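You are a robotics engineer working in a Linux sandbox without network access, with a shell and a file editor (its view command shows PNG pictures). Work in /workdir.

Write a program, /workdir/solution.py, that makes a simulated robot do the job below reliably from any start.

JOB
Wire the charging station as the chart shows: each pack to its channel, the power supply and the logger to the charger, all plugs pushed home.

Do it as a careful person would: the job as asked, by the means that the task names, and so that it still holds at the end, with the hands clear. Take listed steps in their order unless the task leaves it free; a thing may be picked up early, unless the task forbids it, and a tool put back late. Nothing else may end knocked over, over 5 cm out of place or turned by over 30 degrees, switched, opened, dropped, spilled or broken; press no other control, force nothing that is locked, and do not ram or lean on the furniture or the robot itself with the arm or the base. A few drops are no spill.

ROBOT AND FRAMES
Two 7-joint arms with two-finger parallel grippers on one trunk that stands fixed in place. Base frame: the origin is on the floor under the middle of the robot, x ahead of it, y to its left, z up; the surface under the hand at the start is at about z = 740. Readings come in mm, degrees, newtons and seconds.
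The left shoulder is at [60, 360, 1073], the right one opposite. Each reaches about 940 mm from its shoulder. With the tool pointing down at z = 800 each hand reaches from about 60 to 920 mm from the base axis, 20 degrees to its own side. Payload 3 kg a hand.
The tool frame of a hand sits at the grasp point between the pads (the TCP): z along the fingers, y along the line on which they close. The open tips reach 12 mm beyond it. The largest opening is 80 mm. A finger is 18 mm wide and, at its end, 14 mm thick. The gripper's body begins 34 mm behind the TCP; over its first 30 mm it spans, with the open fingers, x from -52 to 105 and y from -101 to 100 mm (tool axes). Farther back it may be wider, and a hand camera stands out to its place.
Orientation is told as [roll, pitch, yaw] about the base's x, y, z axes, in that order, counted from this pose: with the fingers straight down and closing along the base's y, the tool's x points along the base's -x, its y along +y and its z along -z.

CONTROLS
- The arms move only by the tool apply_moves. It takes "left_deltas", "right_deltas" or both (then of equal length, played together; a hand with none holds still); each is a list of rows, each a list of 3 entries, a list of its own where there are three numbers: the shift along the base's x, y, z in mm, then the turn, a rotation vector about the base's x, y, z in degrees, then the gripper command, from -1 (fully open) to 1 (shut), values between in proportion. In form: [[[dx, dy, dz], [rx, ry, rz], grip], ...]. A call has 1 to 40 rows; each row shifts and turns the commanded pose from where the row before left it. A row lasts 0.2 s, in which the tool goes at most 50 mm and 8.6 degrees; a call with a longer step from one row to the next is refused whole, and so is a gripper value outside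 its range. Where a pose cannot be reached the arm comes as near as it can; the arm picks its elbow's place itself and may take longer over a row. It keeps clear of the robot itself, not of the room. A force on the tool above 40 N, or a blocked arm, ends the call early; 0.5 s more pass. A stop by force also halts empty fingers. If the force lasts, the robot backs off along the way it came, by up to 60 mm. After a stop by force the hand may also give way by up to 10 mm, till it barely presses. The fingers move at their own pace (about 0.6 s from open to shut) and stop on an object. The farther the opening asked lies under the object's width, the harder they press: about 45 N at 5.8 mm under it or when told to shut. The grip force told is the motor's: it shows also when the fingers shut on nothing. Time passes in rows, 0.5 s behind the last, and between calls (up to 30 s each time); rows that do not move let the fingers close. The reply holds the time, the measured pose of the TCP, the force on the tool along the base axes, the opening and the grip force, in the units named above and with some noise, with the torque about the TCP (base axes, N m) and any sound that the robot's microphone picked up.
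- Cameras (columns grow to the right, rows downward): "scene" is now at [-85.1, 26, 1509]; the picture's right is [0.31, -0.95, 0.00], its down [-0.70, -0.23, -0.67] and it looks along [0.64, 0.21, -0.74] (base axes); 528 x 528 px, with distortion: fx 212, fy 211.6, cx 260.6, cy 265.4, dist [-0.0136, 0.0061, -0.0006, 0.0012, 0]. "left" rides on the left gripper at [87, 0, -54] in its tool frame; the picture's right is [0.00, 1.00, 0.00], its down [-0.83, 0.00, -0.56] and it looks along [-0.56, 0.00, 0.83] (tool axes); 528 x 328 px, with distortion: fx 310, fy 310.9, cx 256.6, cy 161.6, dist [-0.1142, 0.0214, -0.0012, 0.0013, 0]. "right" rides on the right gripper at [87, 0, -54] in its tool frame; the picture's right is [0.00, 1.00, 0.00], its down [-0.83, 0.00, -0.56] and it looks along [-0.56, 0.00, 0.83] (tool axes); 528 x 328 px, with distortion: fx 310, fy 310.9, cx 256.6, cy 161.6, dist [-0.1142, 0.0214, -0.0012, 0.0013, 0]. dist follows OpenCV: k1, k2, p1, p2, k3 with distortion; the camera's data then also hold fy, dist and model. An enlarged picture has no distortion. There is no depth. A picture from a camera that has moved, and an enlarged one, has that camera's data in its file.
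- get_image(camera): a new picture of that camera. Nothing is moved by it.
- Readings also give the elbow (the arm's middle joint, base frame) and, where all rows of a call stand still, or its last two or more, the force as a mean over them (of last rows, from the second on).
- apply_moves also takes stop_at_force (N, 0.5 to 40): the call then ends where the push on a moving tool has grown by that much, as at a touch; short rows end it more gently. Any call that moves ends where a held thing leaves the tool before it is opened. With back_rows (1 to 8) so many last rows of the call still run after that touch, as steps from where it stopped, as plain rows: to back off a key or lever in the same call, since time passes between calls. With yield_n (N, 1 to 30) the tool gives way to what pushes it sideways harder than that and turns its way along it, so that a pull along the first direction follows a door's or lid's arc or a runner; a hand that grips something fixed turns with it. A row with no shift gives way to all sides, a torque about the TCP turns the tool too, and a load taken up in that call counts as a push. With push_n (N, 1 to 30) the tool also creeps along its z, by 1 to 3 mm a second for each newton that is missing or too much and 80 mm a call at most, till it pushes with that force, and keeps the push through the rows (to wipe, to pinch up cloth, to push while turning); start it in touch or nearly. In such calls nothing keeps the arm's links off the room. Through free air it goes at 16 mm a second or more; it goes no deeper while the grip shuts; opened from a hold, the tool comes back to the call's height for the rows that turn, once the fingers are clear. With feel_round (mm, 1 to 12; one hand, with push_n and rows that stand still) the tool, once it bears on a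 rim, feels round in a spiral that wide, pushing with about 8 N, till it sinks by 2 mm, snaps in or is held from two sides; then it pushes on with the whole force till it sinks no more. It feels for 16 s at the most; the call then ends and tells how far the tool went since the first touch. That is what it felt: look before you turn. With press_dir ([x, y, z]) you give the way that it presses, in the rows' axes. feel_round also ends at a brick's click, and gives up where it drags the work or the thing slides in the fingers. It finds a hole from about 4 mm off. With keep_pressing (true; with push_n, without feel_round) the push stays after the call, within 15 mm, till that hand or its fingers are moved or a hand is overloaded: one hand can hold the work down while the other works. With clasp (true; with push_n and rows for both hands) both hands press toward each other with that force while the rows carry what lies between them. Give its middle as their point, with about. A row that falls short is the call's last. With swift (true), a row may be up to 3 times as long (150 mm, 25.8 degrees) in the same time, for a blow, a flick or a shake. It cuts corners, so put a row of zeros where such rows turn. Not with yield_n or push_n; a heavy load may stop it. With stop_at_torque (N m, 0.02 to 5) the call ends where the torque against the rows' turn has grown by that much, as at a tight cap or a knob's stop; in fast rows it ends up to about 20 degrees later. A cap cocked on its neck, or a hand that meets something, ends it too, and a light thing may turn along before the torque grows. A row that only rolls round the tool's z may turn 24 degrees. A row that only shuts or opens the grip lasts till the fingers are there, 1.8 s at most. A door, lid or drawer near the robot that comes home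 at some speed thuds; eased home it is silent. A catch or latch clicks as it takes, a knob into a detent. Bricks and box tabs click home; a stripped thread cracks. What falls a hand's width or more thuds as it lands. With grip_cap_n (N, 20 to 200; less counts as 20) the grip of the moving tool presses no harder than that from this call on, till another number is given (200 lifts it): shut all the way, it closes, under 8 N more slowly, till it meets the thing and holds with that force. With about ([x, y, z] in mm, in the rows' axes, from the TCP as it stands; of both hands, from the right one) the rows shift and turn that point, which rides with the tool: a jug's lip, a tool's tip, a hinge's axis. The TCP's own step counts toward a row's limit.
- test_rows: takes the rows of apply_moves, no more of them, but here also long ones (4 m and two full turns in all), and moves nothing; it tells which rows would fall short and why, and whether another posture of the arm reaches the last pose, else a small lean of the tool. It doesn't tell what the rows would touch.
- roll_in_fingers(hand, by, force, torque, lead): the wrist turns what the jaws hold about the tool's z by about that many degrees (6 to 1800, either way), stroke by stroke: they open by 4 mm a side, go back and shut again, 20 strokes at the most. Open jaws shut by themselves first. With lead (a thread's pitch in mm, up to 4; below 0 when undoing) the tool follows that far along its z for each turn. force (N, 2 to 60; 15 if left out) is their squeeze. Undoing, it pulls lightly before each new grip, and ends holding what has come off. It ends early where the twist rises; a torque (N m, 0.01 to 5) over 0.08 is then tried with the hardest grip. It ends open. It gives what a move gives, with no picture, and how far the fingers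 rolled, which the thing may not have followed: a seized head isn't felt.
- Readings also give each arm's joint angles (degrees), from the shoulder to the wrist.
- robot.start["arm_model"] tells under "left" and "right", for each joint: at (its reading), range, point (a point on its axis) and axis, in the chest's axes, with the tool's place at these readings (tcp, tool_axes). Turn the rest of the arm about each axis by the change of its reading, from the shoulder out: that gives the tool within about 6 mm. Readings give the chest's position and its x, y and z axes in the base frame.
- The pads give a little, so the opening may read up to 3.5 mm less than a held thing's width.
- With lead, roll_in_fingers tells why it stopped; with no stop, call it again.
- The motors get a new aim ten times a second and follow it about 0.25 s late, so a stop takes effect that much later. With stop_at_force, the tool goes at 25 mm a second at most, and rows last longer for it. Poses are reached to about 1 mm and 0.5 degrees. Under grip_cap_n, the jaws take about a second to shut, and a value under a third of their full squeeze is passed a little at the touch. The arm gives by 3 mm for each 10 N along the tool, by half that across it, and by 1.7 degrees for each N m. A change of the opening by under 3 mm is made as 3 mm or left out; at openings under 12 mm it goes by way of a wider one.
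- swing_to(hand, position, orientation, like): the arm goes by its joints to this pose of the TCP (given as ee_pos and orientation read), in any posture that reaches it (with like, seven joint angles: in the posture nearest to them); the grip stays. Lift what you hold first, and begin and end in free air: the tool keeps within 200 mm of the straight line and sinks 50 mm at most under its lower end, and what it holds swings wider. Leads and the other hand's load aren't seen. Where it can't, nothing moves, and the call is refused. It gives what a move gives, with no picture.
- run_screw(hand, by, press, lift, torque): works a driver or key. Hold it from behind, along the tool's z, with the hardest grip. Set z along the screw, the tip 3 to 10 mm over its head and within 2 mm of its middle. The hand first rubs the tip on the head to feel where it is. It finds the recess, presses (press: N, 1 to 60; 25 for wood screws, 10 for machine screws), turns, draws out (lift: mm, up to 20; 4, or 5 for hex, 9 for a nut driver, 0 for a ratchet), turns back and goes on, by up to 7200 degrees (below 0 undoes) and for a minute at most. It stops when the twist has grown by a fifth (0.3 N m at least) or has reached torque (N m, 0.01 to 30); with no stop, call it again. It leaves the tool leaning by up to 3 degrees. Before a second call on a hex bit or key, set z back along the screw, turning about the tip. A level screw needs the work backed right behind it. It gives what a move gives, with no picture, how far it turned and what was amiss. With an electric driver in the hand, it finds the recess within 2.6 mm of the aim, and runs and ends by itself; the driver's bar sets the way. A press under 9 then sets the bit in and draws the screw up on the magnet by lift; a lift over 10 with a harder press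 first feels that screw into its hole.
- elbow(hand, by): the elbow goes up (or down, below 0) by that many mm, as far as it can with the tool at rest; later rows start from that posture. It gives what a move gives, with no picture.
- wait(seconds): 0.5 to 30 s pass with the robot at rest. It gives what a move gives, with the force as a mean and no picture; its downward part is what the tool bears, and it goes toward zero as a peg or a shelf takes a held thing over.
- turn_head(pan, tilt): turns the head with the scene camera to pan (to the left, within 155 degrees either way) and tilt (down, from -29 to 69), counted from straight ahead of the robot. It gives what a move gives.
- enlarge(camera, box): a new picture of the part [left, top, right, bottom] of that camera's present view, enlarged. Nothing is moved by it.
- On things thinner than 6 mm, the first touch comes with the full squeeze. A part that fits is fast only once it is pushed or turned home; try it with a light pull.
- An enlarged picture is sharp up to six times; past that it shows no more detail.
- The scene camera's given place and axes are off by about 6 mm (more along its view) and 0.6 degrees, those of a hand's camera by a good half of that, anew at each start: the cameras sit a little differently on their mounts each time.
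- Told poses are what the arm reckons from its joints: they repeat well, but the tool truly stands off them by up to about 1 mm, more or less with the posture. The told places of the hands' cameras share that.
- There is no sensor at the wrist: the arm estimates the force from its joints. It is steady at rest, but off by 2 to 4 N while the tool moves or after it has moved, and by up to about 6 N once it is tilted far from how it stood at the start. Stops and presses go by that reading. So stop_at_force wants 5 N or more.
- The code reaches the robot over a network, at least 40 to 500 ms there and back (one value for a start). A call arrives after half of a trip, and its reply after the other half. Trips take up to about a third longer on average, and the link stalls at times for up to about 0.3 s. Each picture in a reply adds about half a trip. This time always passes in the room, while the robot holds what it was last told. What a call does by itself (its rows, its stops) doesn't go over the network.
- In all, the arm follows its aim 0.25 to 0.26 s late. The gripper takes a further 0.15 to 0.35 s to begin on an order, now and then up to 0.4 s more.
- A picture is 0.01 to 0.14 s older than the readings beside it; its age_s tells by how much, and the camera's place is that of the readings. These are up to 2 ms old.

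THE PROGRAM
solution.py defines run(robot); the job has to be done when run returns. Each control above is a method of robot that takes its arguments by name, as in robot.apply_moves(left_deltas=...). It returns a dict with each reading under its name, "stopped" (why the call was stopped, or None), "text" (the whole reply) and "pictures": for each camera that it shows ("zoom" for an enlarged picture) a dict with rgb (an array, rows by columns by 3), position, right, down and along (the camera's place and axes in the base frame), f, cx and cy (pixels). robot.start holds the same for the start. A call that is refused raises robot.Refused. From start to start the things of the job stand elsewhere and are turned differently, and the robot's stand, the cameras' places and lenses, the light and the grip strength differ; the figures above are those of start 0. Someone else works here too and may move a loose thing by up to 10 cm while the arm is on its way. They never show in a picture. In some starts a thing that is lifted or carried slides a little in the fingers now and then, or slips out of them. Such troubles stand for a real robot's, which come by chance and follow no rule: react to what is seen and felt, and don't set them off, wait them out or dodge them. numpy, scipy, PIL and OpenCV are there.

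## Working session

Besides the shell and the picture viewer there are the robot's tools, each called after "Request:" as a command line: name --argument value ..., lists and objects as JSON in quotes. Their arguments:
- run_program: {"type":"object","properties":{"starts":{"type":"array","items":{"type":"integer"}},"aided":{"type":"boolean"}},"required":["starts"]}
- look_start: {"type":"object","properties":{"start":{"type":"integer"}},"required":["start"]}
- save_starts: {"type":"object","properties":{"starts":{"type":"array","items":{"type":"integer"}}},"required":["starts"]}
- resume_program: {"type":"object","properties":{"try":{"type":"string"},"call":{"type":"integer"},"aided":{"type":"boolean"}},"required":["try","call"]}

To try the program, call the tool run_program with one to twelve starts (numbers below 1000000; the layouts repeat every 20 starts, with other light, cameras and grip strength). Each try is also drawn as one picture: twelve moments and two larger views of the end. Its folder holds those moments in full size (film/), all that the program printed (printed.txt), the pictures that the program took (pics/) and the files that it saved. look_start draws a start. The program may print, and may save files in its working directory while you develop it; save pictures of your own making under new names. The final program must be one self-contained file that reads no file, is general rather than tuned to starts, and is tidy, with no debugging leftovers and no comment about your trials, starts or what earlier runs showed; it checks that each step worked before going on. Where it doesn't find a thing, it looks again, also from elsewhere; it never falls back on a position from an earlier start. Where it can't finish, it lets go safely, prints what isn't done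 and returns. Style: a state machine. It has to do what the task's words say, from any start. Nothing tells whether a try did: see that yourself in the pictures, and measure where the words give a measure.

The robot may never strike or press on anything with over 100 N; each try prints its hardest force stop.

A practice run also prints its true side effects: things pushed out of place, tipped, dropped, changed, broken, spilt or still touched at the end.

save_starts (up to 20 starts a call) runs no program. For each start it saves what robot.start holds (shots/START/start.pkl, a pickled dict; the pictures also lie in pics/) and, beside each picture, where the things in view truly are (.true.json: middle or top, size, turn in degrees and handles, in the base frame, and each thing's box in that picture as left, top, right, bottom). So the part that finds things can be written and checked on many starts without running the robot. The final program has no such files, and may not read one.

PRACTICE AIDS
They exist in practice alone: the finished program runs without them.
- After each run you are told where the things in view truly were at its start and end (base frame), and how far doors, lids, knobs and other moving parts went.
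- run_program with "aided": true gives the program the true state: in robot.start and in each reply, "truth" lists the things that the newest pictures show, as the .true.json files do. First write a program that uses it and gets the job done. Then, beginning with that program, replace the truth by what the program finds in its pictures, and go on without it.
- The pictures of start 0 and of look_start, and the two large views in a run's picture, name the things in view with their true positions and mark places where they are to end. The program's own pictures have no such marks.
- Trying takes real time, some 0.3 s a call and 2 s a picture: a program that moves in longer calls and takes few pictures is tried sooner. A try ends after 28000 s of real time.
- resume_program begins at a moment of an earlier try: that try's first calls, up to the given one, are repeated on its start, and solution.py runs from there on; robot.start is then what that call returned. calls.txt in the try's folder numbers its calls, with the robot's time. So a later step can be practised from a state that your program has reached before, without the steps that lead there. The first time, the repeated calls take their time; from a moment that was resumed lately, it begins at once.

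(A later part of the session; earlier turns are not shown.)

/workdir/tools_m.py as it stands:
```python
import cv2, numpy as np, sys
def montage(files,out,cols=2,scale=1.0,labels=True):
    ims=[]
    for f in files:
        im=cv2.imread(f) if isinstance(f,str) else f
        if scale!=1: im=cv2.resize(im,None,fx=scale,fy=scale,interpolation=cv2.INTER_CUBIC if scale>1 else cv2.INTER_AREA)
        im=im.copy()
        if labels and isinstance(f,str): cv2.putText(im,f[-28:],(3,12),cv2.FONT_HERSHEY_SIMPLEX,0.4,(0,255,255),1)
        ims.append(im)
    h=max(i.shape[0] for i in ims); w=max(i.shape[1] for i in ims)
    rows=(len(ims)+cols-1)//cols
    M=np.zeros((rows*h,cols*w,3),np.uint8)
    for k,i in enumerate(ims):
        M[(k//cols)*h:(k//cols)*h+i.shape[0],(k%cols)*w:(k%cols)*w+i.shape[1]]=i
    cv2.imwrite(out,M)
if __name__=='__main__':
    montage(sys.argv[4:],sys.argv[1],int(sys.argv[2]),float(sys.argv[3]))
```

Request:
run_program --starts '[120,121,122,123,130,135,117,119,167,149,138,133]'

```text
start 120: the program ran to its end; ended at 904 s after 440 calls; force stops 0; side effects: none; picture: runs/030_start120/film.png
truly, at the start (base frame, mm): black power lead middle [603.0, 141.0, 743.0]; black power plug middle [709.0, 198.0, 746.0], turned -67.0 degrees; black power plug middle [728.0, 154.0, 746.0], turned -67.0 degrees; red charging lead middle [580.0, 466.0, 743.0]; yellow charging plug middle [687.0, 526.0, 746.0], turned -72.0 degrees; yellow charging plug middle [702.0, 480.0, 746.0], turned -72.0 degrees; red charging lead middle [608.0, 318.0, 743.0]; yellow charging plug middle [690.0, 409.0, 746.0], turned -53.0 degrees; yellow charging plug middle [719.0, 370.0, 746.0], turned -53.0 degrees; red charging lead middle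 [532.0, 33.0, 743.0]; yellow charging plug middle [655.0, 35.0, 746.0], turned -99.0 degrees; yellow charging plug middle [646.0, -12.0, 746.0], turned -98.0 degrees; red charging lead middle [600.0, -63.0, 743.0]; yellow charging plug middle [719.0, -34.0, 746.0], turned -88.0 degrees; yellow charging plug middle [721.0, -82.0, 746.0], turned -88.0 degrees; white data lead middle [569.0, 63.0, 744.0]
truly, at the end (base frame, mm): black power lead middle [641.0, 400.0, 757.0]; black power plug middle [742.0, 275.0, 772.0], turned -89.0 degrees; red charging lead middle [656.0, 296.0, 765.0]; yellow charging plug middle [741.0, 195.0, 772.0], turned -90.0 degrees; red charging lead middle [624.0, 286.0, 753.0]; yellow charging plug middle [741.0, 235.0, 772.0], turned -90.0 degrees; red charging lead middle [630.0, 32.0, 760.0]; yellow charging plug middle [741.0, 115.0, 772.0], turned -90.0 degrees; yellow charging plug middle [738.0, 10.0, 770.0], turned -90.0 degrees; red charging lead middle [634.0, 39.0, 756.0]; yellow charging plug middle [741.0, 155.0, 772.0], turned -90.0 degrees; yellow charging plug middle [741.0, -50.0, 772.0], turned -90.0 degrees; white data lead middle [638.0, -10.0, 756.0]; white data plug middle [742.0, 75.0, 772.0], turned -90.0 degrees; white data plug middle [742.0, -120.0, 772.0], turned -90.0 degrees; teal mailer left front ear middle [487.0, -431.0, 741.0], turned to -0.0 degrees (shut 90.0, open 0.0)
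truly, parts that move: teal mailer left front ear turns from 90 (shut) to 0 (open) degrees: -0 at the start, -0 to -0 on the way, -0 at the end; teal mailer left outer wall turns from 90 (shut) to 0 (open) degrees: -0 at the start, -0 to -0 on the way, -0 at the end; teal mailer left inner wall turns from 90 (shut) to 0 (open) degrees: 0 at the start, 0 to 0 on the way, 0 at the end; teal mailer left wall top turns from 90 (shut) to 0 (open) degrees: 0 at the start, 0 to 0 on the way, 0 at the end; teal mailer front wall turns from 90 (shut) to 0 (open) degrees: 0 at the start, 0 to 0 on the way, 0 at the end
All twelve plugs are home.

start 121: the program ran to its end; ended at 2182 s after 1051 calls; force stops 0; side effects: none; picture: runs/030_start121/film.png
truly, at the start (base frame, mm): black power lead middle [603.0, 318.0, 745.0]; black power plug middle [722.0, 285.0, 746.0], turned -116.0 degrees; black power plug middle [699.0, 241.0, 746.0], turned -118.0 degrees; red charging lead middle [543.0, 491.0, 743.0]; yellow charging plug middle [666.0, 484.0, 746.0], turned -104.0 degrees; yellow charging plug middle [654.0, 438.0, 746.0], turned -104.0 degrees; red charging lead middle [643.0, 313.0, 743.0]; yellow charging plug middle [749.0, 375.0, 746.0], turned -71.0 degrees; yellow charging plug middle [764.0, 329.0, 746.0], turned -70.0 degrees; red charging lead middle [584.0, 32.0, 743.0]; yellow charging plug middle [706.0, 28.0, 746.0], turned -103.0 degrees; yellow charging plug middle [696.0, -19.0, 746.0], turned -103.0 degrees; red charging lead middle [615.0, -128.0, 743.0]; yellow charging plug middle [731.0, -90.0, 746.0], turned -83.0 degrees; yellow charging plug middle [737.0, -138.0, 746.0], turned -83.0 degrees; white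 data lead middle [657.0, 143.0, 743.0]
truly, at the end (base frame, mm): black power lead middle [685.0, 359.0, 757.0]; black power plug middle [792.0, 275.0, 772.0], turned -95.0 degrees; red charging lead middle [677.0, 310.0, 756.0]; yellow charging plug middle [791.0, 340.0, 772.0], turned -90.0 degrees; yellow charging plug middle [791.0, 235.0, 772.0], turned -90.0 degrees; red charging lead middle [690.0, 310.0, 755.0]; yellow charging plug middle [791.0, 400.0, 772.0], turned -90.0 degrees; yellow charging plug middle [791.0, 195.0, 772.0], turned -90.0 degrees; red charging lead middle [686.0, 49.0, 757.0]; yellow charging plug middle [791.0, 155.0, 772.0], turned -90.0 degrees; yellow charging plug middle [791.0, -50.0, 772.0], turned -90.0 degrees; red charging lead middle [675.0, 49.0, 757.0]; yellow charging plug middle [791.0, 115.0, 772.0], turned -90.0 degrees; yellow charging plug middle [791.0, 10.0, 772.0], turned -90.0 degrees; white data lead middle [689.0, 5.0, 755.0]; white data plug middle [791.0, 75.0, 772.0], turned -90.0 degrees
All twelve plugs are home.

start 122: the program ran to its end; ended at 1187 s after 569 calls; force stops 1, the hardest at 40 N; side effects: none; picture: runs/030_start122/film.png
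truly, at the start (base frame, mm): black power lead middle [470.0, 127.0, 743.0]; black power plug middle [573.0, 195.0, 746.0], turned -68.0 degrees; black power plug middle [591.0, 150.0, 746.0], turned -68.0 degrees; red charging lead middle [483.0, 373.0, 743.0]; yellow charging plug middle [604.0, 396.0, 746.0], turned -91.0 degrees; yellow charging plug middle [603.0, 348.0, 746.0], turned -91.0 degrees; red charging lead middle [521.0, 249.0, 743.0]; yellow charging plug middle [631.0, 306.0, 746.0], turned -74.0 degrees; yellow charging plug middle [644.0, 260.0, 746.0], turned -74.0 degrees; red charging lead middle [452.0, -8.0, 745.0]; yellow charging plug middle [578.0, -4.0, 746.0], turned -98.0 degrees; yellow charging plug middle [565.0, -51.0, 746.0], turned -95.0 degrees; red charging lead middle [508.0, -152.0, 743.0]; yellow charging plug middle [630.0, -133.0, 746.0], turned -92.0 degrees; yellow charging plug middle [628.0, -181.0, 746.0], turned -92.0 degrees; white data lead middle [531.0, -16.0, 743.0]
truly, at the end (base frame, mm): black power lead middle [584.0, 304.0, 755.0]; black power plug middle [692.0, 420.0, 772.0], turned -90.0 degrees; black power plug middle [692.0, 225.0, 772.0], turned -89.0 degrees; red charging lead middle [588.0, 255.0, 753.0]; yellow charging plug middle [691.0, 350.0, 772.0], turned -90.0 degrees; yellow charging plug middle [691.0, 145.0, 772.0], turned -90.0 degrees; red charging lead middle [587.0, 243.0, 775.0]; yellow charging plug middle [691.0, 185.0, 772.0], turned -90.0 degrees; yellow charging plug middle [691.0, 290.0, 772.0], turned -90.0 degrees; red charging lead middle [582.0, -1.0, 755.0]; yellow charging plug middle [691.0, 105.0, 772.0], turned -90.0 degrees; yellow charging plug middle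 [691.0, -100.0, 772.0], turned -90.0 degrees; red charging lead middle [584.0, -24.0, 758.0]; yellow charging plug middle [691.0, 65.0, 772.0], turned -90.0 degrees; yellow charging plug middle [691.0, -40.0, 772.0], turned -90.0 degrees; white data lead middle [584.0, -60.0, 755.0]
truly, parts that move: teal mailer left front ear turns from 90 (shut) to 0 (open) degrees: -0 at the start, -0 to -0 on the way, -0 at the end; teal mailer left inner wall turns from 90 (shut) to 0 (open) degrees: 0 at the start, 0 to 0 on the way, 0 at the end
All twelve plugs are home.

start 123: the program ran to its end; ended at 714 s after 370 calls; force stops 0; side effects: none; picture: runs/030_start123/film.png
truly, at the start (base frame, mm): black power lead middle [589.0, 189.0, 743.0]; black power plug middle [701.0, 244.0, 746.0], turned -80.0 degrees; black power plug middle [709.0, 197.0, 746.0], turned -80.0 degrees; red charging lead middle [527.0, 465.0, 743.0]; yellow charging plug middle [648.0, 448.0, 746.0], turned -109.0 degrees; yellow charging plug middle [633.0, 403.0, 746.0], turned -109.0 degrees; red charging lead middle [502.0, 262.0, 743.0]; yellow charging plug middle [623.0, 281.0, 746.0], turned -92.0 degrees; yellow charging plug middle [621.0, 233.0, 746.0], turned -92.0 degrees; red charging lead middle [489.0, -50.0, 743.0]; yellow charging plug middle [604.0, -7.0, 746.0], turned -81.0 degrees; yellow charging plug middle [611.0, -55.0, 746.0], turned -81.0 degrees; red charging lead middle [587.0, -102.0, 743.0]; yellow charging plug middle [713.0, -107.0, 746.0], turned -119.0 degrees; yellow charging plug middle [689.0, -149.0, 746.0], turned -119.0 degrees; white data lead middle [520.0, 73.0, 743.0]
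truly, at the end (base frame, mm): black power lead middle [638.0, 307.0, 757.0]; black power plug middle [742.0, 420.0, 772.0], turned -90.0 degrees; black power plug middle [742.0, 225.0, 772.0], turned -90.0 degrees; red charging lead middle [623.0, 236.0, 756.0]; yellow charging plug middle [741.0, 185.0, 772.0], turned -90.0 degrees; red charging lead middle [634.0, 260.0, 756.0]; yellow charging plug middle [741.0, 350.0, 772.0], turned -90.0 degrees; yellow charging plug middle [741.0, 145.0, 772.0], turned -90.0 degrees; red charging lead middle [623.0, 11.0, 755.0]; yellow charging plug middle [741.0, 65.0, 772.0], turned -90.0 degrees; yellow charging plug middle [741.0, -40.0, 772.0], turned -90.0 degrees; red charging lead middle [634.0, -8.0, 757.0]; yellow charging plug middle [741.0, 105.0, 772.0], turned -90.0 degrees; yellow charging plug middle [741.0, -100.0, 772.0], turned -90.0 degrees; white data lead middle [631.0, -74.0, 756.0]; white data plug middle [741.0, 25.0, 772.0], turned -90.0 degrees
All twelve plugs are home.

start 130: the program ran to its end; ended at 739 s after 370 calls; force stops 1, the hardest at 40 N; side effects: none; picture: runs/030_start130/film.png
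truly, at the start (base frame, mm): black power lead middle [490.0, 165.0, 744.0]; black power plug middle [619.0, 167.0, 746.0], turned -99.0 degrees; black power plug middle [599.0, 115.0, 746.0], turned -101.0 degrees; red charging lead middle [484.0, 337.0, 743.0]; yellow charging plug middle [586.0, 405.0, 746.0], turned -67.0 degrees; yellow charging plug middle [605.0, 361.0, 746.0], turned -67.0 degrees; red charging lead middle [554.0, 328.0, 746.0]; yellow charging plug middle [665.0, 371.0, 746.0], turned -79.0 degrees; yellow charging plug middle [674.0, 323.0, 746.0], turned -79.0 degrees; red charging lead middle [444.0, 39.0, 743.0]; yellow charging plug middle [564.0, 62.0, 746.0], turned -90.0 degrees; yellow charging plug middle [564.0, 14.0, 746.0], turned -90.0 degrees; red charging lead middle [555.0, -49.0, 743.0]; yellow charging plug middle [670.0, -6.0, 746.0], turned -80.0 degrees; yellow charging plug middle [678.0, -53.0, 746.0], turned -80.0 degrees; white data lead middle [567.0, 186.0, 743.0]
truly, at the end (base frame, mm): black power lead middle [586.0, 300.0, 757.0]; black power plug middle [692.0, 420.0, 772.0], turned -90.0 degrees; red charging lead middle [584.0, 258.0, 759.0]; yellow charging plug middle [691.0, 350.0, 772.0], turned -90.0 degrees; yellow charging plug middle [691.0, 145.0, 772.0], turned -90.0 degrees; red charging lead middle [578.0, 260.0, 758.0]; yellow charging plug middle [691.0, 290.0, 772.0], turned -90.0 degrees; yellow charging plug middle [691.0, 185.0, 772.0], turned -90.0 degrees; red charging lead middle [574.0, 10.0, 753.0]; yellow charging plug middle [691.0, 65.0, 772.0], turned -90.0 degrees; yellow charging plug middle [691.0, -40.0, 772.0], turned -90.0 degrees; red charging lead middle [586.0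, -9.0, 757.0]; yellow charging plug middle [691.0, 105.0, 772.0], turned -90.0 degrees; yellow charging plug middle [691.0, -100.0, 772.0], turned -90.0 degrees; white data lead middle [581.0, -73.0, 757.0]; white data plug middle [691.0, 25.0, 772.0], turned -90.0 degrees
All twelve plugs are home.

start 135: the program ran to its end; ended at 973 s after 472 calls; force stops 0; side effects: none; picture: runs/030_start135/film.png
truly, at the start (base frame, mm): black power lead middle [420.0, 333.0, 743.0]; black power plug middle [541.0, 307.0, 746.0], turned -113.0 degrees; black power plug middle [521.0, 262.0, 746.0], turned -111.0 degrees; red charging lead middle [398.0, 471.0, 743.0]; yellow charging plug middle [505.0, 532.0, 746.0], turned -71.0 degrees; yellow charging plug middle [520.0, 487.0, 746.0], turned -71.0 degrees; red charging lead middle [376.0, 314.0, 745.0]; yellow charging plug middle [474.0, 392.0, 746.0], turned -58.0 degrees; yellow charging plug middle [490.0, 352.0, 746.0], turned -58.0 degrees; red charging lead middle [368.0, 99.0, 743.0]; yellow charging plug middle [490.0, 84.0, 746.0], turned -109.0 degrees; yellow charging plug middle [475.0, 38.0, 746.0], turned -109.0 degrees; red charging lead middle [434.0, -111.0, 743.0]; yellow charging plug middle [535.0, -41.0, 746.0], turned -66.0 degrees; yellow charging plug middle [554.0, -85.0, 746.0], turned -66.0 degrees; white data lead middle [378.0, 173.0, 743.0]
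truly, at the end (base frame, mm): black power lead middle [493.0, 403.0, 756.0]; black power plug middle [592.0, 520.0, 772.0], turned -90.0 degrees; black power plug middle [592.0, 325.0, 772.0], turned -90.0 degrees; red charging lead middle [473.0, 336.0, 756.0]; yellow charging plug middle [591.0, 390.0, 772.0], turned -90.0 degrees; yellow charging plug middle [591.0, 285.0, 772.0], turned -90.0 degrees; red charging lead middle [482.0, 352.0, 756.0]; yellow charging plug middle [591.0, 450.0, 772.0], turned -90.0 degrees; yellow charging plug middle [591.0, 245.0, 772.0], turned -90.0 degrees; red charging lead middle [494.0, 87.0, 755.0]; yellow charging plug middle [591.0, 165.0, 772.0], turned -90.0 degrees; yellow charging plug middle [591.0, 60.0, 772.0], turned -90.0 degrees; red charging lead middle [521.0, 92.0, 762.0]; yellow charging plug middle [591.0, 205.0, 772.0], turned -90.0 degrees; yellow charging plug middle [591.0, 0.0, 772.0], turned -90.0 degrees; white data lead middle [483.0, 25.0, 754.0]
All twelve plugs are home.

start 117: the program ran to its end; ended at 703 s after 327 calls; force stops 0; side effects: none; picture: runs/030_start117/film.png
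truly, at the start (base frame, mm): black power lead middle [530.0, 179.0, 743.0]; black power plug middle [653.0, 169.0, 746.0], turned -105.0 degrees; black power plug middle [640.0, 123.0, 746.0], turned -105.0 degrees; red charging lead middle [498.0, 494.0, 743.0]; yellow charging plug middle [616.0, 459.0, 746.0], turned -118.0 degrees; yellow charging plug middle [593.0, 417.0, 746.0], turned -118.0 degrees; red charging lead middle [553.0, 305.0, 743.0]; yellow charging plug middle [670.0, 343.0, 746.0], turned -83.0 degrees; yellow charging plug middle [676.0, 295.0, 746.0], turned -83.0 degrees; red charging lead middle [595.0, 26.0, 743.0]; yellow charging plug middle [718.0, 31.0, 746.0], turned -99.0 degrees; yellow charging plug middle [711.0, -17.0, 746.0], turned -99.0 degrees; red charging lead middle [493.0, -26.0, 743.0]; yellow charging plug middle [615.0, -43.0, 746.0], turned -109.0 degrees; yellow charging plug middle [599.0, -88.0, 746.0], turned -109.0 degrees; white data lead middle [581.0, 104.0, 744.0]
truly, at the end (base frame, mm): black power lead middle [630.0, 373.0, 756.0]; black power plug middle [742.0, 470.0, 772.0], turned -90.0 degrees; black power plug middle [742.0, 275.0, 771.0], turned -90.0 degrees; red charging lead middle [623.0, 286.0, 756.0]; yellow charging plug middle [741.0, 340.0, 772.0], turned -90.0 degrees; yellow charging plug middle [741.0, 235.0, 772.0], turned -90.0 degrees; red charging lead middle [632.0, 298.0, 755.0]; yellow charging plug middle [741.0, 400.0, 772.0], turned -90.0 degrees; yellow charging plug middle [741.0, 195.0, 772.0], turned -90.0 degrees; red charging lead middle [624.0, 56.0, 755.0]; yellow charging plug middle [741.0, 115.0, 772.0], turned -90.0 degrees; yellow charging plug middle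 [741.0, 10.0, 772.0], turned -90.0 degrees; red charging lead middle [634.0, 41.0, 758.0]; yellow charging plug middle [741.0, 155.0, 772.0], turned -90.0 degrees; yellow charging plug middle [741.0, -50.0, 772.0], turned -90.0 degrees; white data lead middle [641.0, 7.0, 759.0]
All twelve plugs are home.

start 119: the program ran to its end; ended at 693 s after 373 calls; force stops 0; side effects: none; picture: runs/030_start119/film.png
truly, at the start (base frame, mm): black power lead middle [559.0, 89.0, 743.0]; black power plug middle [656.0, 116.0, 746.0], turned -55.0 degrees; black power plug middle [684.0, 77.0, 746.0], turned -55.0 degrees; red charging lead middle [471.0, 431.0, 743.0]; yellow charging plug middle [593.0, 421.0, 746.0], turned -106.0 degrees; yellow charging plug middle [580.0, 375.0, 746.0], turned -106.0 degrees; red charging lead middle [442.0, 277.0, 743.0]; yellow charging plug middle [560.0, 312.0, 746.0], turned -85.0 degrees; yellow charging plug middle [565.0, 264.0, 746.0], turned -85.0 degrees; red charging lead middle [461.0, -34.0, 744.0]; yellow charging plug middle [584.0, -38.0, 746.0], turned -103.0 degrees; yellow charging plug middle [572.0, -86.0, 746.0], turned -102.0 degrees; red charging lead middle [535.0, -95.0, 743.0]; yellow charging plug middle [655.0, -68.0, 746.0], turned -89.0 degrees; yellow charging plug middle [656.0, -116.0, 746.0], turned -89.0 degrees; white data lead middle [466.0, 51.0, 743.0]
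truly, at the end (base frame, mm): black power lead middle [587.0, 340.0, 756.0]; black power plug middle [692.0, 225.0, 772.0], turned -90.0 degrees; red charging lead middle [573.0, 240.0, 756.0]; yellow charging plug middle [691.0, 290.0, 772.0], turned -90.0 degrees; yellow charging plug middle [691.0, 185.0, 772.0], turned -90.0 degrees; red charging lead middle [582.0, 248.0, 755.0]; yellow charging plug middle [691.0, 350.0, 772.0], turned -90.0 degrees; yellow charging plug middle [691.0, 145.0, 772.0], turned -90.0 degrees; red charging lead middle [576.0, -2.0, 757.0]; yellow charging plug middle [691.0, 65.0, 772.0], turned -90.0 degrees; yellow charging plug middle [691.0, -40.0, 772.0], turned -90.0 degrees; red charging lead middle [584.0, -9.0, 756.0]; yellow charging plug middle [691.0, 106.0, 772.0], turned -90.0 degrees; yellow charging plug middle [691.0, -100.0, 772.0], turned -90.0 degrees; white data lead middle [587.0, -49.0, 758.0]; white data plug middle [692.0, 25.0, 772.0], turned -90.0 degrees
All twelve plugs are home.

start 167: the program ran to its end; ended at 2309 s after 983 calls; force stops 3, the hardest at 40 N; side effects: none; picture: runs/030_start167/film.png
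truly, at the start (base frame, mm): black power lead middle [503.0, 149.0, 743.0]; black power plug middle [624.0, 175.0, 746.0], turned -89.0 degrees; black power plug middle [625.0, 127.0, 746.0], turned -89.0 degrees; red charging lead middle [498.0, 364.0, 743.0]; yellow charging plug middle [615.0, 404.0, 746.0], turned -85.0 degrees; yellow charging plug middle [620.0, 355.0, 746.0], turned -84.0 degrees; red charging lead middle [561.0, 325.0, 744.0]; yellow charging plug middle [677.0, 285.0, 746.0], turned -121.0 degrees; yellow charging plug middle [652.0, 243.0, 746.0], turned -121.0 degrees; red charging lead middle [452.0, -19.0, 743.0]; yellow charging plug middle [575.0, -15.0, 746.0], turned -100.0 degrees; yellow charging plug middle [567.0, -63.0, 746.0], turned -100.0 degrees; red charging lead middle [516.0, -147.0, 743.0]; yellow charging plug middle [631.0, -102.0, 746.0], turned -80.0 degrees; yellow charging plug middle [639.0, -149.0, 746.0], turned -80.0 degrees; white data lead middle [567.0, 9.0, 743.0]
truly, at the end (base frame, mm): black power lead middle [598.0, 284.0, 760.0]; black power plug middle [692.0, 420.0, 772.0], turned -90.0 degrees; black power plug middle [692.0, 225.0, 772.0], turned -90.0 degrees; red charging lead middle [589.0, 248.0, 758.0]; yellow charging plug middle [691.0, 350.0, 772.0], turned -90.0 degrees; yellow charging plug middle [691.0, 145.0, 772.0], turned -90.0 degrees; red charging lead middle [590.0, 257.0, 752.0]; yellow charging plug middle [691.0, 290.0, 772.0], turned 90.0 degrees; yellow charging plug middle [691.0, 185.0, 772.0], turned -90.0 degrees; red charging lead middle [573.0, 15.0, 756.0]; yellow charging plug middle [691.0, 65.0, 772.0], turned -90.0 degrees; yellow charging plug middle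 [691.0, -40.0, 771.0], turned -90.0 degrees; red charging lead middle [582.0, 1.0, 758.0]; yellow charging plug middle [691.0, 105.0, 772.0], turned -90.0 degrees; yellow charging plug middle [691.0, -100.0, 772.0], turned -90.0 degrees; white data lead middle [594.0, -55.0, 759.0]
All twelve plugs are home.

start 149: the program ran to its end; ended at 829 s after 390 calls; force stops 0; side effects: none; picture: runs/030_start149/film.png
truly, at the start (base frame, mm): black power lead middle [569.0, 155.0, 744.0]; black power plug middle [651.0, 133.0, 746.0], turned -69.0 degrees; black power plug middle [668.0, 88.0, 746.0], turned -70.0 degrees; red charging lead middle [528.0, 427.0, 743.0]; yellow charging plug middle [650.0, 409.0, 746.0], turned -110.0 degrees; yellow charging plug middle [633.0, 364.0, 746.0], turned -110.0 degrees; red charging lead middle [443.0, 211.0, 743.0]; yellow charging plug middle [564.0, 228.0, 746.0], turned -89.0 degrees; yellow charging plug middle [561.0, 179.0, 746.0], turned -93.0 degrees; red charging lead middle [534.0, 10.0, 743.0]; yellow charging plug middle [656.0, -5.0, 746.0], turned -108.0 degrees; yellow charging plug middle [641.0, -50.0, 746.0], turned -108.0 degrees; red charging lead middle [538.0, -144.0, 743.0]; yellow charging plug middle [652.0, -97.0, 746.0], turned -79.0 degrees; yellow charging plug middle [661.0, -144.0, 746.0], turned -79.0 degrees; white data lead middle [460.0, 111.0, 743.0]
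truly, at the end (base frame, mm): black power lead middle [594.0, 352.0, 756.0]; black power plug middle [692.0, 420.0, 772.0], turned -90.0 degrees; black power plug middle [692.0, 225.0, 772.0], turned -90.0 degrees; red charging lead middle [573.0, 240.0, 755.0]; yellow charging plug middle [691.0, 290.0, 772.0], turned -90.0 degrees; yellow charging plug middle [691.0, 185.0, 772.0], turned -90.0 degrees; red charging lead middle [582.0, 246.0, 757.0]; yellow charging plug middle [691.0, 350.0, 772.0], turned -90.0 degrees; yellow charging plug middle [691.0, 145.0, 772.0], turned -90.0 degrees; red charging lead middle [574.0, 12.0, 754.0]; yellow charging plug middle [691.0, 65.0, 772.0], turned -90.0 degrees; yellow charging plug middle [691.0, -40.0, 772.0], turned -90.0 degrees; red charging lead middle [585.0, -8.0, 757.0]; yellow charging plug middle [691.0, 105.0, 772.0], turned -90.0 degrees; yellow charging plug middle [691.0, -100.0, 772.0], turned -90.0 degrees; white data lead middle [581.0, -73.0, 756.0]
All twelve plugs are home.

start 138: the program ran to its end; ended at 809 s after 415 calls; force stops 1, the hardest at 40 N; side effects: none; picture: runs/030_start138/film.png
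truly, at the start (base frame, mm): black power lead middle [513.0, 169.0, 744.0]; black power plug middle [627.0, 202.0, 747.0], turned 108.0 degrees; black power plug middle [633.0, 168.0, 746.0], turned 85.0 degrees; red charging lead middle [398.0, 379.0, 742.0]; yellow charging plug middle [521.0, 383.0, 746.0], turned -99.0 degrees; yellow charging plug middle [513.0, 336.0, 746.0], turned -99.0 degrees; red charging lead middle [524.0, 274.0, 743.0]; yellow charging plug middle [628.0, 339.0, 746.0], turned -69.0 degrees; yellow charging plug middle [645.0, 294.0, 746.0], turned -69.0 degrees; red charging lead middle [483.0, -94.0, 745.0]; yellow charging plug middle [566.0, -5.0, 746.0], turned -56.0 degrees; yellow charging plug middle [598.0, -45.0, 746.0], turned -59.0 degrees; red charging lead middle [511.0, -139.0, 744.0]; yellow charging plug middle [630.0, -170.0, 746.0], turned -117.0 degrees; yellow charging plug middle [609.0, -213.0, 746.0], turned -117.0 degrees; white data lead middle [540.0, 107.0, 744.0]
truly, at the end (base frame, mm): black power lead middle [581.0, 325.0, 760.0]; black power plug middle [692.0, 225.0, 772.0], turned 90.0 degrees; red charging lead middle [573.0, 236.0, 755.0]; yellow charging plug middle [691.0, 290.0, 772.0], turned -90.0 degrees; yellow charging plug middle [691.0, 185.0, 772.0], turned -90.0 degrees; red charging lead middle [582.0, 248.0, 757.0]; yellow charging plug middle [691.0, 350.0, 772.0], turned -90.0 degrees; yellow charging plug middle [691.0, 145.0, 772.0], turned -90.0 degrees; red charging lead middle [577.0, -6.0, 755.0]; yellow charging plug middle [691.0, 65.0, 772.0], turned -90.0 degrees; yellow charging plug middle [691.0, -40.0, 772.0], turned -90.0 degrees; red charging lead middle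 [582.0, 3.0, 759.0]; yellow charging plug middle [691.0, 105.0, 772.0], turned -90.0 degrees; yellow charging plug middle [691.0, -100.0, 772.0], turned -90.0 degrees; white data lead middle [585.0, -53.0, 755.0]; white data plug middle [691.0, 25.0, 772.0], turned -90.0 degrees
All twelve plugs are home.

start 133: the program ran to its end; ended at 970 s after 407 calls; force stops 0; side effects: none; picture: runs/030_start133/film.png
truly, at the start (base frame, mm): black power lead middle [458.0, 194.0, 743.0]; black power plug middle [578.0, 226.0, 746.0], turned -86.0 degrees; black power plug middle [581.0, 178.0, 746.0], turned -86.0 degrees; red charging lead middle [405.0, 369.0, 743.0]; yellow charging plug middle [526.0, 394.0, 746.0], turned -89.0 degrees; yellow charging plug middle [526.0, 346.0, 746.0], turned -89.0 degrees; red charging lead middle [467.0, 310.0, 743.0]; yellow charging plug middle [587.0, 337.0, 746.0], turned -89.0 degrees; yellow charging plug middle [588.0, 289.0, 746.0], turned -89.0 degrees; red charging lead middle [413.0, -12.0, 743.0]; yellow charging plug middle [536.0, -23.0, 746.0], turned -107.0 degrees; yellow charging plug middle [522.0, -69.0, 746.0], turned -107.0 degrees; red charging lead middle [471.0, -135.0, 743.0]; yellow charging plug middle [588.0, -98.0, 746.0], turned -84.0 degrees; yellow charging plug middle [593.0, -146.0, 746.0], turned -84.0 degrees; white data lead middle [494.0, 14.0, 743.0]
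truly, at the end (base frame, mm): black power lead middle [538.0, 310.0, 758.0]; black power plug middle [642.0, 225.0, 772.0], turned -90.0 degrees; red charging lead middle [533.0, 258.0, 758.0]; yellow charging plug middle [641.0, 350.0, 772.0], turned -90.0 degrees; yellow charging plug middle [641.0, 145.0, 772.0], turned -90.0 degrees; red charging lead middle [524.0, 238.0, 753.0]; yellow charging plug middle [641.0, 290.0, 772.0], turned -90.0 degrees; yellow charging plug middle [641.0, 185.0, 772.0], turned -90.0 degrees; red charging lead middle [524.0, 20.0, 754.0]; yellow charging plug middle [641.0, 65.0, 772.0], turned -90.0 degrees; yellow charging plug middle [641.0, -40.0, 772.0], turned -90.0 degrees; red charging lead middle [534.0, 9.0, 757.0]; yellow charging plug middle [641.0, 105.0, 772.0], turned -90.0 degrees; yellow charging plug middle [641.0, -100.0, 772.0], turned -90.0 degrees; white data lead middle [560.0, -61.0, 756.0]; white data plug middle [642.0, -170.0, 772.0], turned -90.0 degrees
All twelve plugs are home.
```

```bash
cd /workdir; python3 show.py 030_120; tail -75 runs/030_start120/log.txt | cut -c1-230
```

```text
c47 0b y PLUG_IN>4 l 3.3 |ok
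c63 0a y PLUG_IN>2 l 0.3 |ok
c79 5a b PLUG_IN>0 l 0.3 |ok
c95 5b b PLUG_IN>3 l 1.1 |ok
c111 1b y PLUG_IN>7 l 2.6 |ok
c127 1a y PLUG_IN>9 l 2.6 |ok
c143 2b y PLUG_IN>6 l 0.6 |ok
c159 2a y PLUG_IN>10 r 2.2 |ok
c175 4a w PLUG_IN>11 r 0.6 |ok
c191 4b w PULL>8 l 20.4 ENTRY |PINCH: the fingers did not get a clean hold of the white lead
c205 3b y PLUG_IN>1 l 0.0 |ok
c221 4b w PULL>8 l 23.0
c235 4b w PULL>8 l 24.4
c249 3a y PULL>5 l 17.9 ENTRY |POP@c263
c266 5a b PRESS>0 l 0.0 |PRESS: a black plug has come out
c276 (unseen 5a) 5a b PULL>0 l 9.4
c290 5a b PLUG_IN>0 l 0.0 |ok
c306 3a y PLUG_IN>5 l 4.0 ENTRY |ok
c325 4b w PULL>8 l 19.0
c339 4b w PLUG_IN>8 l 3.9 SLIDE |ok
c440 - b SECURE>0 l 0 |All twelve plugs are home.
PRESS @c395
   c396 t833.5 l n3 [-20.3  20.1  56.4] y0 p-14.9 w 25.2 F [0.3, -1.3, 1.2] J 41 48 -27 102 36 23 -7   
   c397 t835.9 l n9 [-20.1  20.6  39.2] y0 p-14.9 w 25.2 F [1.1, -0.7, -0.4] J 40 49 -26 101 36 22 -8 {'stop_at_force': 6}  
   c398 t837.2 l n2 [-20.4  20.3  37.9] y0 p-15.4 w 16.2 F [-1.0, -1.0, -0.4] J 40 50 -26 102 36 21 -8   
   c399 t839.0 l n17 [-20.3  20.2  38. ] y0 p-15.0 w 16.2 F [-1.5, -0.5, -0.3] J 40 50 -26 101 36 22 -7 {'stop_at_force': 20} stopped in row 6 (left hand): the force on the tool changed by as much as was asked; the c ["stopped in 
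RELEASE @c399
   c400 t840.4 l n2 [-20.5  20.3  39.1] y-0 p-15.1 w 25.2 F [0.3, -1.1, 0.2] J 40 49 -25 102 36 22 -8   
   c401 t841.7 l n3 [-24.2  20.1  75.7] y-0 p-15.2 w 25.2 F [-0.4, -2.1, 0.5] J 42 44 -28 104 34 24 -6   
CHOOSE @c401
    -> - yellow SECURE goal 4 left cost 0
APPROACH @c401
   c402 t843.1 l n3 [-19.2  59.5  76.4] y-0 p-15.2 w 25.2 F [0.2, -1.6, 1.0] J 38 44 -27 105 34 23 -11   
PRESS @c402
   c403 t844.4 l n3 [-20.1  60.5  56.3] y0 p-14.7 w 25.2 F [0.7, -1.3, 0.9] J 36 46 -25 104 35 22 -12   
   c404 t846.9 l n9 [-20.4  60.1  38. ] y-0 p-15.1 w 25.2 F [0.9, -0.8, 0.7] J 35 48 -23 104 36 20 -12 {'stop_at_force': 6}  
   c405 t848.3 l n2 [-20.5  59.9  38. ] y-0 p-15.1 w 16.2 F [0.8, -1.5, 0.7] J 35 48 -23 104 36 20 -12   
   c406 t850.2 l n17 [-20.4  59.9  38.1] y-0 p-14.7 w 16.2 F [0.6, -0.1, 0.7] J 35 48 -23 104 36 21 -12 {'stop_at_force': 20} stopped in row 6 (left hand): the force on the tool changed by as much as was asked; the c ["stopped in 
RELEASE @c406
   c407 t851.6 l n2 [-20.5  59.9  38.2] y-0 p-15.2 w 25.2 F [1.2, 0.0, 0.4] J 35 48 -23 104 36 20 -12   
   c408 t852.9 l n3 [-24.1  59.6  75.5] y-0 p-15.2 w 25.2 F [0.5, -1.9, 1.3] J 37 43 -26 107 34 22 -10   
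CHOOSE @c408
    -> - black SECURE goal 3 left cost 0
APPROACH @c408
   c409 t854.3 l n3 [-18.8  99.4  76.1] y0 p-14.7 w 25.2 F [1.8, -1.6, 1.3] J 33 42 -25 107 34 23 -14   
PRESS @c409
   c410 t855.6 l n3 [-19.1 100.6  57.4] y-0 p-15.3 w 25.2 F [-0.5, -1.1, 1.0] J 31 44 -23 106 35 20 -16   
   c411 t858.1 l n9 [-18.9  99.5  38.3] y0 p-14.8 w 25.2 F [0.1, -1.8, 0.8] J 30 46 -22 105 36 20 -16 {'stop_at_force': 6}  
   c412 t859.5 l n2 [-19.1  99.8  38.3] y0 p-14.7 w 11.2 F [-0.5, 0.5, 0.5] J 30 46 -22 105 36 20 -16   
   c413 t861.4 l n17 [-19.   99.9  38.3] y0 p-14.7 w 11.2 F [0.1, 0.0, 0.4] J 30 47 -22 105 36 20 -16 {'stop_at_force': 20} stopped in row 6 (left hand): the force on the tool changed by as much as was asked; the c ["stopped in ro
RELEASE @c413
   c414 t862.8 l n2 [-18.9  99.9  38.4] y0 p-14.7 w 20.2 F [0.7, -1.1, 0.4] J 30 46 -22 105 36 20 -16   
   c415 t864.1 l n3 [-23.5  99.8  75.9] y0 p-15.0 w 20.2 F [1.1, -1.7, 0.5] J 32 42 -24 108 34 22 -14   
CHOOSE @c415
    -> - yellow SECURE goal 2 left cost 0
APPROACH @c415
   c416 t866.1 l n4 [-19.7 164.8  75.6] y0 p-14.9 w 35.2 F [-0.3, -0.8, 0.0] J 25 41 -22 108 34 21 -21   
PRESS @c416
   c417 t867.4 l n3 [-19.4 166.   57.1] y0 p-14.9 w 35.2 F [-0.4, -2.2, 0.6] J 23 43 -20 107 35 20 -22   
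   c418 t869.8 l n9 [-20.1 164.4  37.9] y0 p-14.9 w 35.2 F [-0.2, -0.5, 0.6] J 22 45 -19 106 36 18 -23 {'stop_at_force': 6}  
   c419 t871.3 l n2 [-20.3 164.7  38. ] y0 p-14.9 w 16.2 F [-1.0, 0.4, 1.0] J 22 45 -19 107 36 18 -23   
   c420 t873.1 l n17 [-20.1 164.8  38.2] y-0 p-14.5 w 16.2 F [-1.0, 0.0, 0.9] J 22 45 -19 106 36 19 -22 {'stop_at_force': 20} stopped in row 6 (left hand): the force on the tool changed by as much as was asked; the c ["stopped in 
RELEASE @c420
   c421 t874.4 l n2 [-20.  163.8  38.1] y-0 p-15.0 w 25.2 F [-0.2, -0.9, 0.4] J 22 45 -19 106 36 18 -22   
   c422 t875.6 l n3 [-23.3 164.4  75.5] y-0 p-15.0 w 25.2 F [-0.5, -1.0, 1.1] J 24 40 -22 109 33 21 -21   
CHOOSE @c422
    -> - yellow SECURE goal 1 left cost 0
APPROACH @c422
   c423 t877.5 l n4 [-20.5 225.1  76.8] y-0 p-15.0 w 35.2 F [-1.0, -1.1, 1.5] J 18 40 -20 108 34 21 -27   
PRESS @c423
   c424 t878.8 l n3 [-20.4 224.5  56.6] y-0 p-15.0 w 35.2 F [-0.3, -1.3, 1.5] J 16 42 -18 107 35 20 -28   
   c425 t881.2 l n9 [-20.2 225.9  38.3] y0 p-15.1 w 35.2 F [0.3, -0.8, 1.2] J 14 44 -16 106 36 18 -29 {'stop_at_force': 6}  
   c426 t882.7 l n2 [-20.3 225.7  38.3] y0 p-15.1 w 16.2 F [-0.4, -1.4, 1.4] J 14 44 -16 106 36 18 -29   
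   c427 t884.5 l n17 [-20.2 225.6  38.4] y0 p-14.7 w 16.2 F [-0.6, -0.9, 1.5] J 14 45 -16 106 36 19 -28 {'stop_at_force': 20} stopped in row 6 (left hand): the force on the tool changed by as much as was asked; the c ["stopped in 
RELEASE @c427
   c428 t885.8 l n2 [-19.8 225.7  38.1] y-0 p-15.2 w 25.2 F [-0.2, -1.9, -0.1] J 14 45 -16 106 36 18 -29   
   c429 t887.0 l n3 [-23.9 225.5  75.9] y-0 p-15.2 w 25.2 F [0.9, -1.7, 0.3] J 16 40 -19 109 34 21 -28   
CHOOSE @c429
    -> - black SECURE goal 0 left cost 0
APPROACH @c429
   c430 t888.7 l n4 [-19.  294.9  75.9] y0 p-15.0 w 30.1 F [0.7, -0.5, 2.3] J 9 41 -18 106 34 23 -33   
PRESS @c430
   c431 t889.9 l n3 [-18.8 294.5  57.1] y0 p-15.0 w 30.1 F [0.1, -1.0, 1.9] J 8 43 -16 105 34 21 -34   
   c432 t892.4 l n9 [-19.2 295.9  38. ] y-0 p-14.8 w 30.1 F [0.1, -1.5, 0.8] J 6 45 -15 104 35 20 -35 {'stop_at_force': 6}  
   c433 t893.9 l n2 [-19.3 295.5  38. ] y-0 p-14.8 w 10.9 F [-0.8, -3.1, 0.7] J 6 45 -15 104 35 20 -35   
   c434 t895.6 l n17 [-19.  295.4  37.9] y-0 p-14.3 w 10.9 F [-0.4, -2.4, 0.9] J 6 45 -15 104 35 21 -35 {'stop_at_force': 20} stopped in row 5 (left hand): the force on the tool changed by as much as was asked; the c ["stopped in 
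RELEASE @c434
   c435 t897.0 l n2 [-18.3 295.7  37.9] y-0 p-14.8 w 19.9 F [-0.1, -1.8, 1.0] J 6 45 -15 104 35 20 -35   
   c436 t898.3 l n3 [-22.5 295.6  75.6] y-0 p-14.8 w 19.9 F [0.6, -0.1, 2.0] J 8 40 -17 107 33 22 -33   
SURVEY @c436
   c437 t900.8 l n9 [-22.9 295.4 200.1] y-0 p-0.3 w 49.9 F [0.3, -2.7, 0.7] J 13 33 -27 96 18 55 -20   
   c438 t903.2 l n9 [-290.1  395.3  290. ] y-0 p0.1 w 49.9 F [0.2, -2.7, 1.3] J 12 -17 -38 140 -13 55 -18   
CHOOSE @c440
    -> - black SECURE goal 0 left cost 0
FINISH @c440
All twelve plugs are home.
```

```bash
cd /workdir && for s in 121 167; do echo "== $s"; python3 show.py 030_$s | cut -c1-220; done
```

```text
== 121
c47 4a w PLUG_IN>11 r 4.3 |ok
c63 5b b PLUG_IN>3 l 0.0 |ok
c79 0a y PLUG_IN>1 l 0.0 |ok
c95 4b w PULL>8 l 8.6
c109 4b w PLUG_IN>8 l 0.0 |ok
c125 0b y PULL>5 l 9.1 |PINCH: the fingers did not get a clean hold of the yellow lead
c136 1a y PLUG_IN>10 r 0.0 |ok
c152 1b y PLUG_IN>6 l 2.5 ENTRY |ok
c171 0b y DRAG>5 l 16.3 SLIDE (pitch -4 z 10)
c183 0b y PLUG_IN>5 l 4.4 ENTRY |ok
c202 5a b PULL>0 l 13.0
c216 2b y PLUG_IN>7 l 5.1 ENTRY |ok
c235 2a y PLUG_IN>9 r 6.5 ENTRY |ok
c254 5a b PULL>0 l 12.5
c268 3b y PLUG_IN>4 l 0.0 |ok
c284 3a y PLUG_IN>2 l 0.0 |ok
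c300 5a b PULL>0 l 12.1 |APPROACH: the cord of the black plug is not where it was
c306 5a b PULL>0 l 13.3 |PINCH: the fingers did not get a clean hold of the black lead
c317 5b b UNPLUG>3 l 0.0 |POP@c322 |laydown
c330 5a b PULL>0 l 8.6
c344 5a b PLUG_IN>0 l 3.6 SLIDE ENTRY |ok
c365 5b b PLUG_IN>3 l 5.9 ENTRY |TAKE: something is in the way of the black plug
c379 5b b PULL>3 l 12.6
c393 5b b PULL>3 l 14.6
c407 0b y UNPLUG>5 l 0.0 |POP@c412 |laydown
c420 5b b SHIFT>3 l 10.1 (pitch 18 z 8) |laydown
c434 5b b PLUG_IN>3 l 0.6 |ok
c450 0b y PULL>5 l 38.1 ENTRY
c467 0b y PULL>5 l 22.1 ENTRY
c484 0b y PULL>5 l 24.4 ENTRY
c501 1b y UNPLUG>6 l 0.0 |POP@c506 |laydown
c514 0b y PULL>5 l 22.5 ENTRY |PINCH: something is in the way of the yellow plug
c526 0b y PULL>5 l 23.9 ENTRY
c543 0b y PULL>5 l 27.0 ENTRY
c560 1b y PLUG_IN>6 l 0.8 (pitch -2 z 11) |TAKE: the fingers did not get a clean hold of the yellow lead
c573 1b y PLUG_IN>6 l 2.5 (pitch 0 z 11) |ok
c589 0b y PULL>5 l 24.0 ENTRY
c606 1b y UNPLUG>6 l 0.0 |POP@c611 |laydown
c619 0b y PULL>5 l 21.7 ENTRY |PINCH: something is in the way of the yellow plug
c631 0b y PULL>5 l 24.3 ENTRY
c648 0b y PULL>5 l 27.3 ENTRY
c665 1b y PLUG_IN>6 l 0.3 (pitch -2 z 11) |ok
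c681 0b y PULL>5 l 24.6 ENTRY |PINCH: something is in the way of the yellow plug
c693 1b y UNPLUG>6 l 0.0 |POP@c698 |laydown
c706 0b y PULL>5 l 20.1 ENTRY
c723 0b y PULL>5 l 21.8 ENTRY
c740 0b y PULL>5 l 23.7 ENTRY |PINCH: something is in the way of the yellow plug
c752 1b y PLUG_IN>6 l 0.0 (pitch -4 z 12) |TAKE: the fingers did not get a clean hold of the yellow lead
c764 0b y PULL>5 l 25.4 ENTRY
c781 1b y PLUG_IN>6 l 2.2 (pitch -4 z 11) |ok
c797 1b y UNPLUG>6 l 0.0 |POP@c802 |laydown
c810 0b y PULL>5 l 21.9 ENTRY
c827 0b y PULL>5 l 22.4 ENTRY
c844 0b y PULL>5 l 26.9 ENTRY |PINCH: something is in the way of the yellow plug
c856 1b y PLUG_IN>6 l 0.0 (pitch 0 z 10) |ok
c872 0b y PULL>5 l 23.8 ENTRY
c889 3b y UNPLUG>4 l 0.0 |POP@c894 |laydown
c902 0b y PULL>5 l 12.8 |PINCH: something is in the way of the yellow plug
c911 0b y SHIFT>5 l 14.9 SLIDE |laydown
c927 0b y PLUG_IN>5 l 0.0 SLIDE (pitch 4 z 10) |feel |ok
c947 3b y PLUG_IN>4 l 6.1 SLIDE ENTRY |ok
c1051 - b SECURE>0 l 0 |All twelve plugs are home.
== 167
c49 0a y PLUG_IN>4 l 0.3 |ok
c65 0b y PLUG_IN>2 l 2.9 SLIDE |ok
c83 3a y PLUG_IN>7 l 2.6 |ok
c100 4a w PLUG_IN>8 l 0.8 (pitch -4 z 10) |ok
c116 4b w PLUG_IN>11 r 0.0 SLIDE (pitch -4 z 10) |ok
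c134 2a y PLUG_IN>1 l 0.0 |ok
c150 3b y PULL>9 r 10.3
c164 5b b PLUG_IN>0 l 3.1 ENTRY |ok
c183 5a b PLUG_IN>3 l 0.3 |ok
c199 2b y PLUG_IN>5 l 3.8 ENTRY (pitch 8 z 10) |TAKE: something is in the way of the yellow plug
c213 3b y PLUG_IN>9 r 7.1 |ok
c229 1b y PLUG_IN>6 l 3.3 ENTRY |ok
c248 2b y PULL>5 l 14.4 ENTRY |PINCH: the fingers did not get a clean hold of the yellow lead
c262 1a y PULL>10 r 20.4 ENTRY
c279 1a y PULL>10 r 15.6 ENTRY
c296 1a y PULL>10 r 13.0 |APPROACH: the cord of the yellow plug is not where it was
c302 2b y PLUG_IN>5 l 12.7 ENTRY |TAKE: something is in the way of the yellow plug
c316 1a y PULL>10 l 15.3
c330 4b w UNPLUG>11 r 0.0 |POP@c335 |laydown
c343 2b y PULL>5 l 18.3 ENTRY
c360 0b y UNPLUG>2 l 0.0 |POP@c365 |laydown
c373 2b y PLUG_IN>5 l 2.6 |feel |MISS[-8.  -2.4  1.8] |feel |MISS[-7.3  6.4  3.6] |laydown
c399 1a y PULL>10 l 12.8
c413 1a y PLUG_IN>10 r 7.7 (pitch 2 z 11) |feel |ok
c431 4b w PLUG_IN>11 r 0.0 (pitch -2 z 10) |ok
c447 2b y PLUG_IN>5 l 12.1 SLIDE ENTRY (pitch 10 z 8) |TAKE: something is in the way of the yellow plug
c461 2b y PULL>5 l 18.4
c474 0b y DRAG>2 l 14.1 SLIDE (pitch 10 z 12)
c486 0b y DRAG>2 l 13.8 SLIDE (pitch 6 z 11)
c498 2b y PLUG_IN>5 l 17.5 SLIDE ENTRY (pitch 10 z 10) |ok
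c519 0b y DRAG>2 l 17.9 SLIDE (pitch 6 z 11)
c531 1b y UNPLUG>6 l 0.0 |POP@c536 |laydown
c545 0b y DRAG>2 l 13.0 SLIDE (pitch 2 z 10)
c557 0b y DRAG>2 l 14.6 SLIDE (pitch 2 z 10)
c569 0b y DRAG>2 l 15.2 SLIDE (pitch 4 z 10)
c582 1b y PLUG_IN>6 l 0.0 |ok
c598 0b y PULL>2 l 21.5 ENTRY |POP@c612
c615 2b y PRESS>5 l 0.0 |PRESS: a yellow plug has come out
c625 5a b PRESS>3 l 0.0 |PRESS: a black plug has come out
c635 2b y PULL>5 l 8.0
c649 (REPAIRED) 2b y PLUG_IN>2 l 0.0 (pitch 22 z 9) |ok
c665 5a b PLUG_IN>3 l 3.7 ENTRY |feel |ok
c686 0a y UNPLUG>4 l 0.0 |POP@c691 |laydown
c699 (unseen 0b) 0b y PULL>5 l 18.9
c712 (unseen 0a) 0b y PLUG_IN>5 l 5.6 (pitch -2 z 19) |ok
c728 0a y PULL>4 l 19.0 ENTRY |PINCH: the fingers did not get a clean hold of the yellow lead
c743 0a y PULL>4 l 16.1 ENTRY |APPROACH: the cord of the yellow plug is not where it was
c749 0a y PULL>4 l 17.6 ENTRY
c766 1b y UNPLUG>6 l 0.0 |POP@c771 |laydown
c779 0a y PLUG_IN>4 l 0.0 |ok
c795 0a y UNPLUG>4 l 0.0 |POP@c800 |laydown
c808 0b y UNPLUG>5 l 0.0 |POP@c813 |laydown |THUD@c819
c821 0a y PLUG_IN>5 l 3.0 |ok
c837 1b y PLUG_IN>6 l 0.6 |ok
c853 0b y PULL>4 l 19.3
c868 0b y PULL>4 l 13.7
c881 0b y PLUG_IN>4 l 6.9 ENTRY (pitch 6 z 10) |ok
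c983 - b SECURE>0 l 0 |All twelve plugs are home.
```

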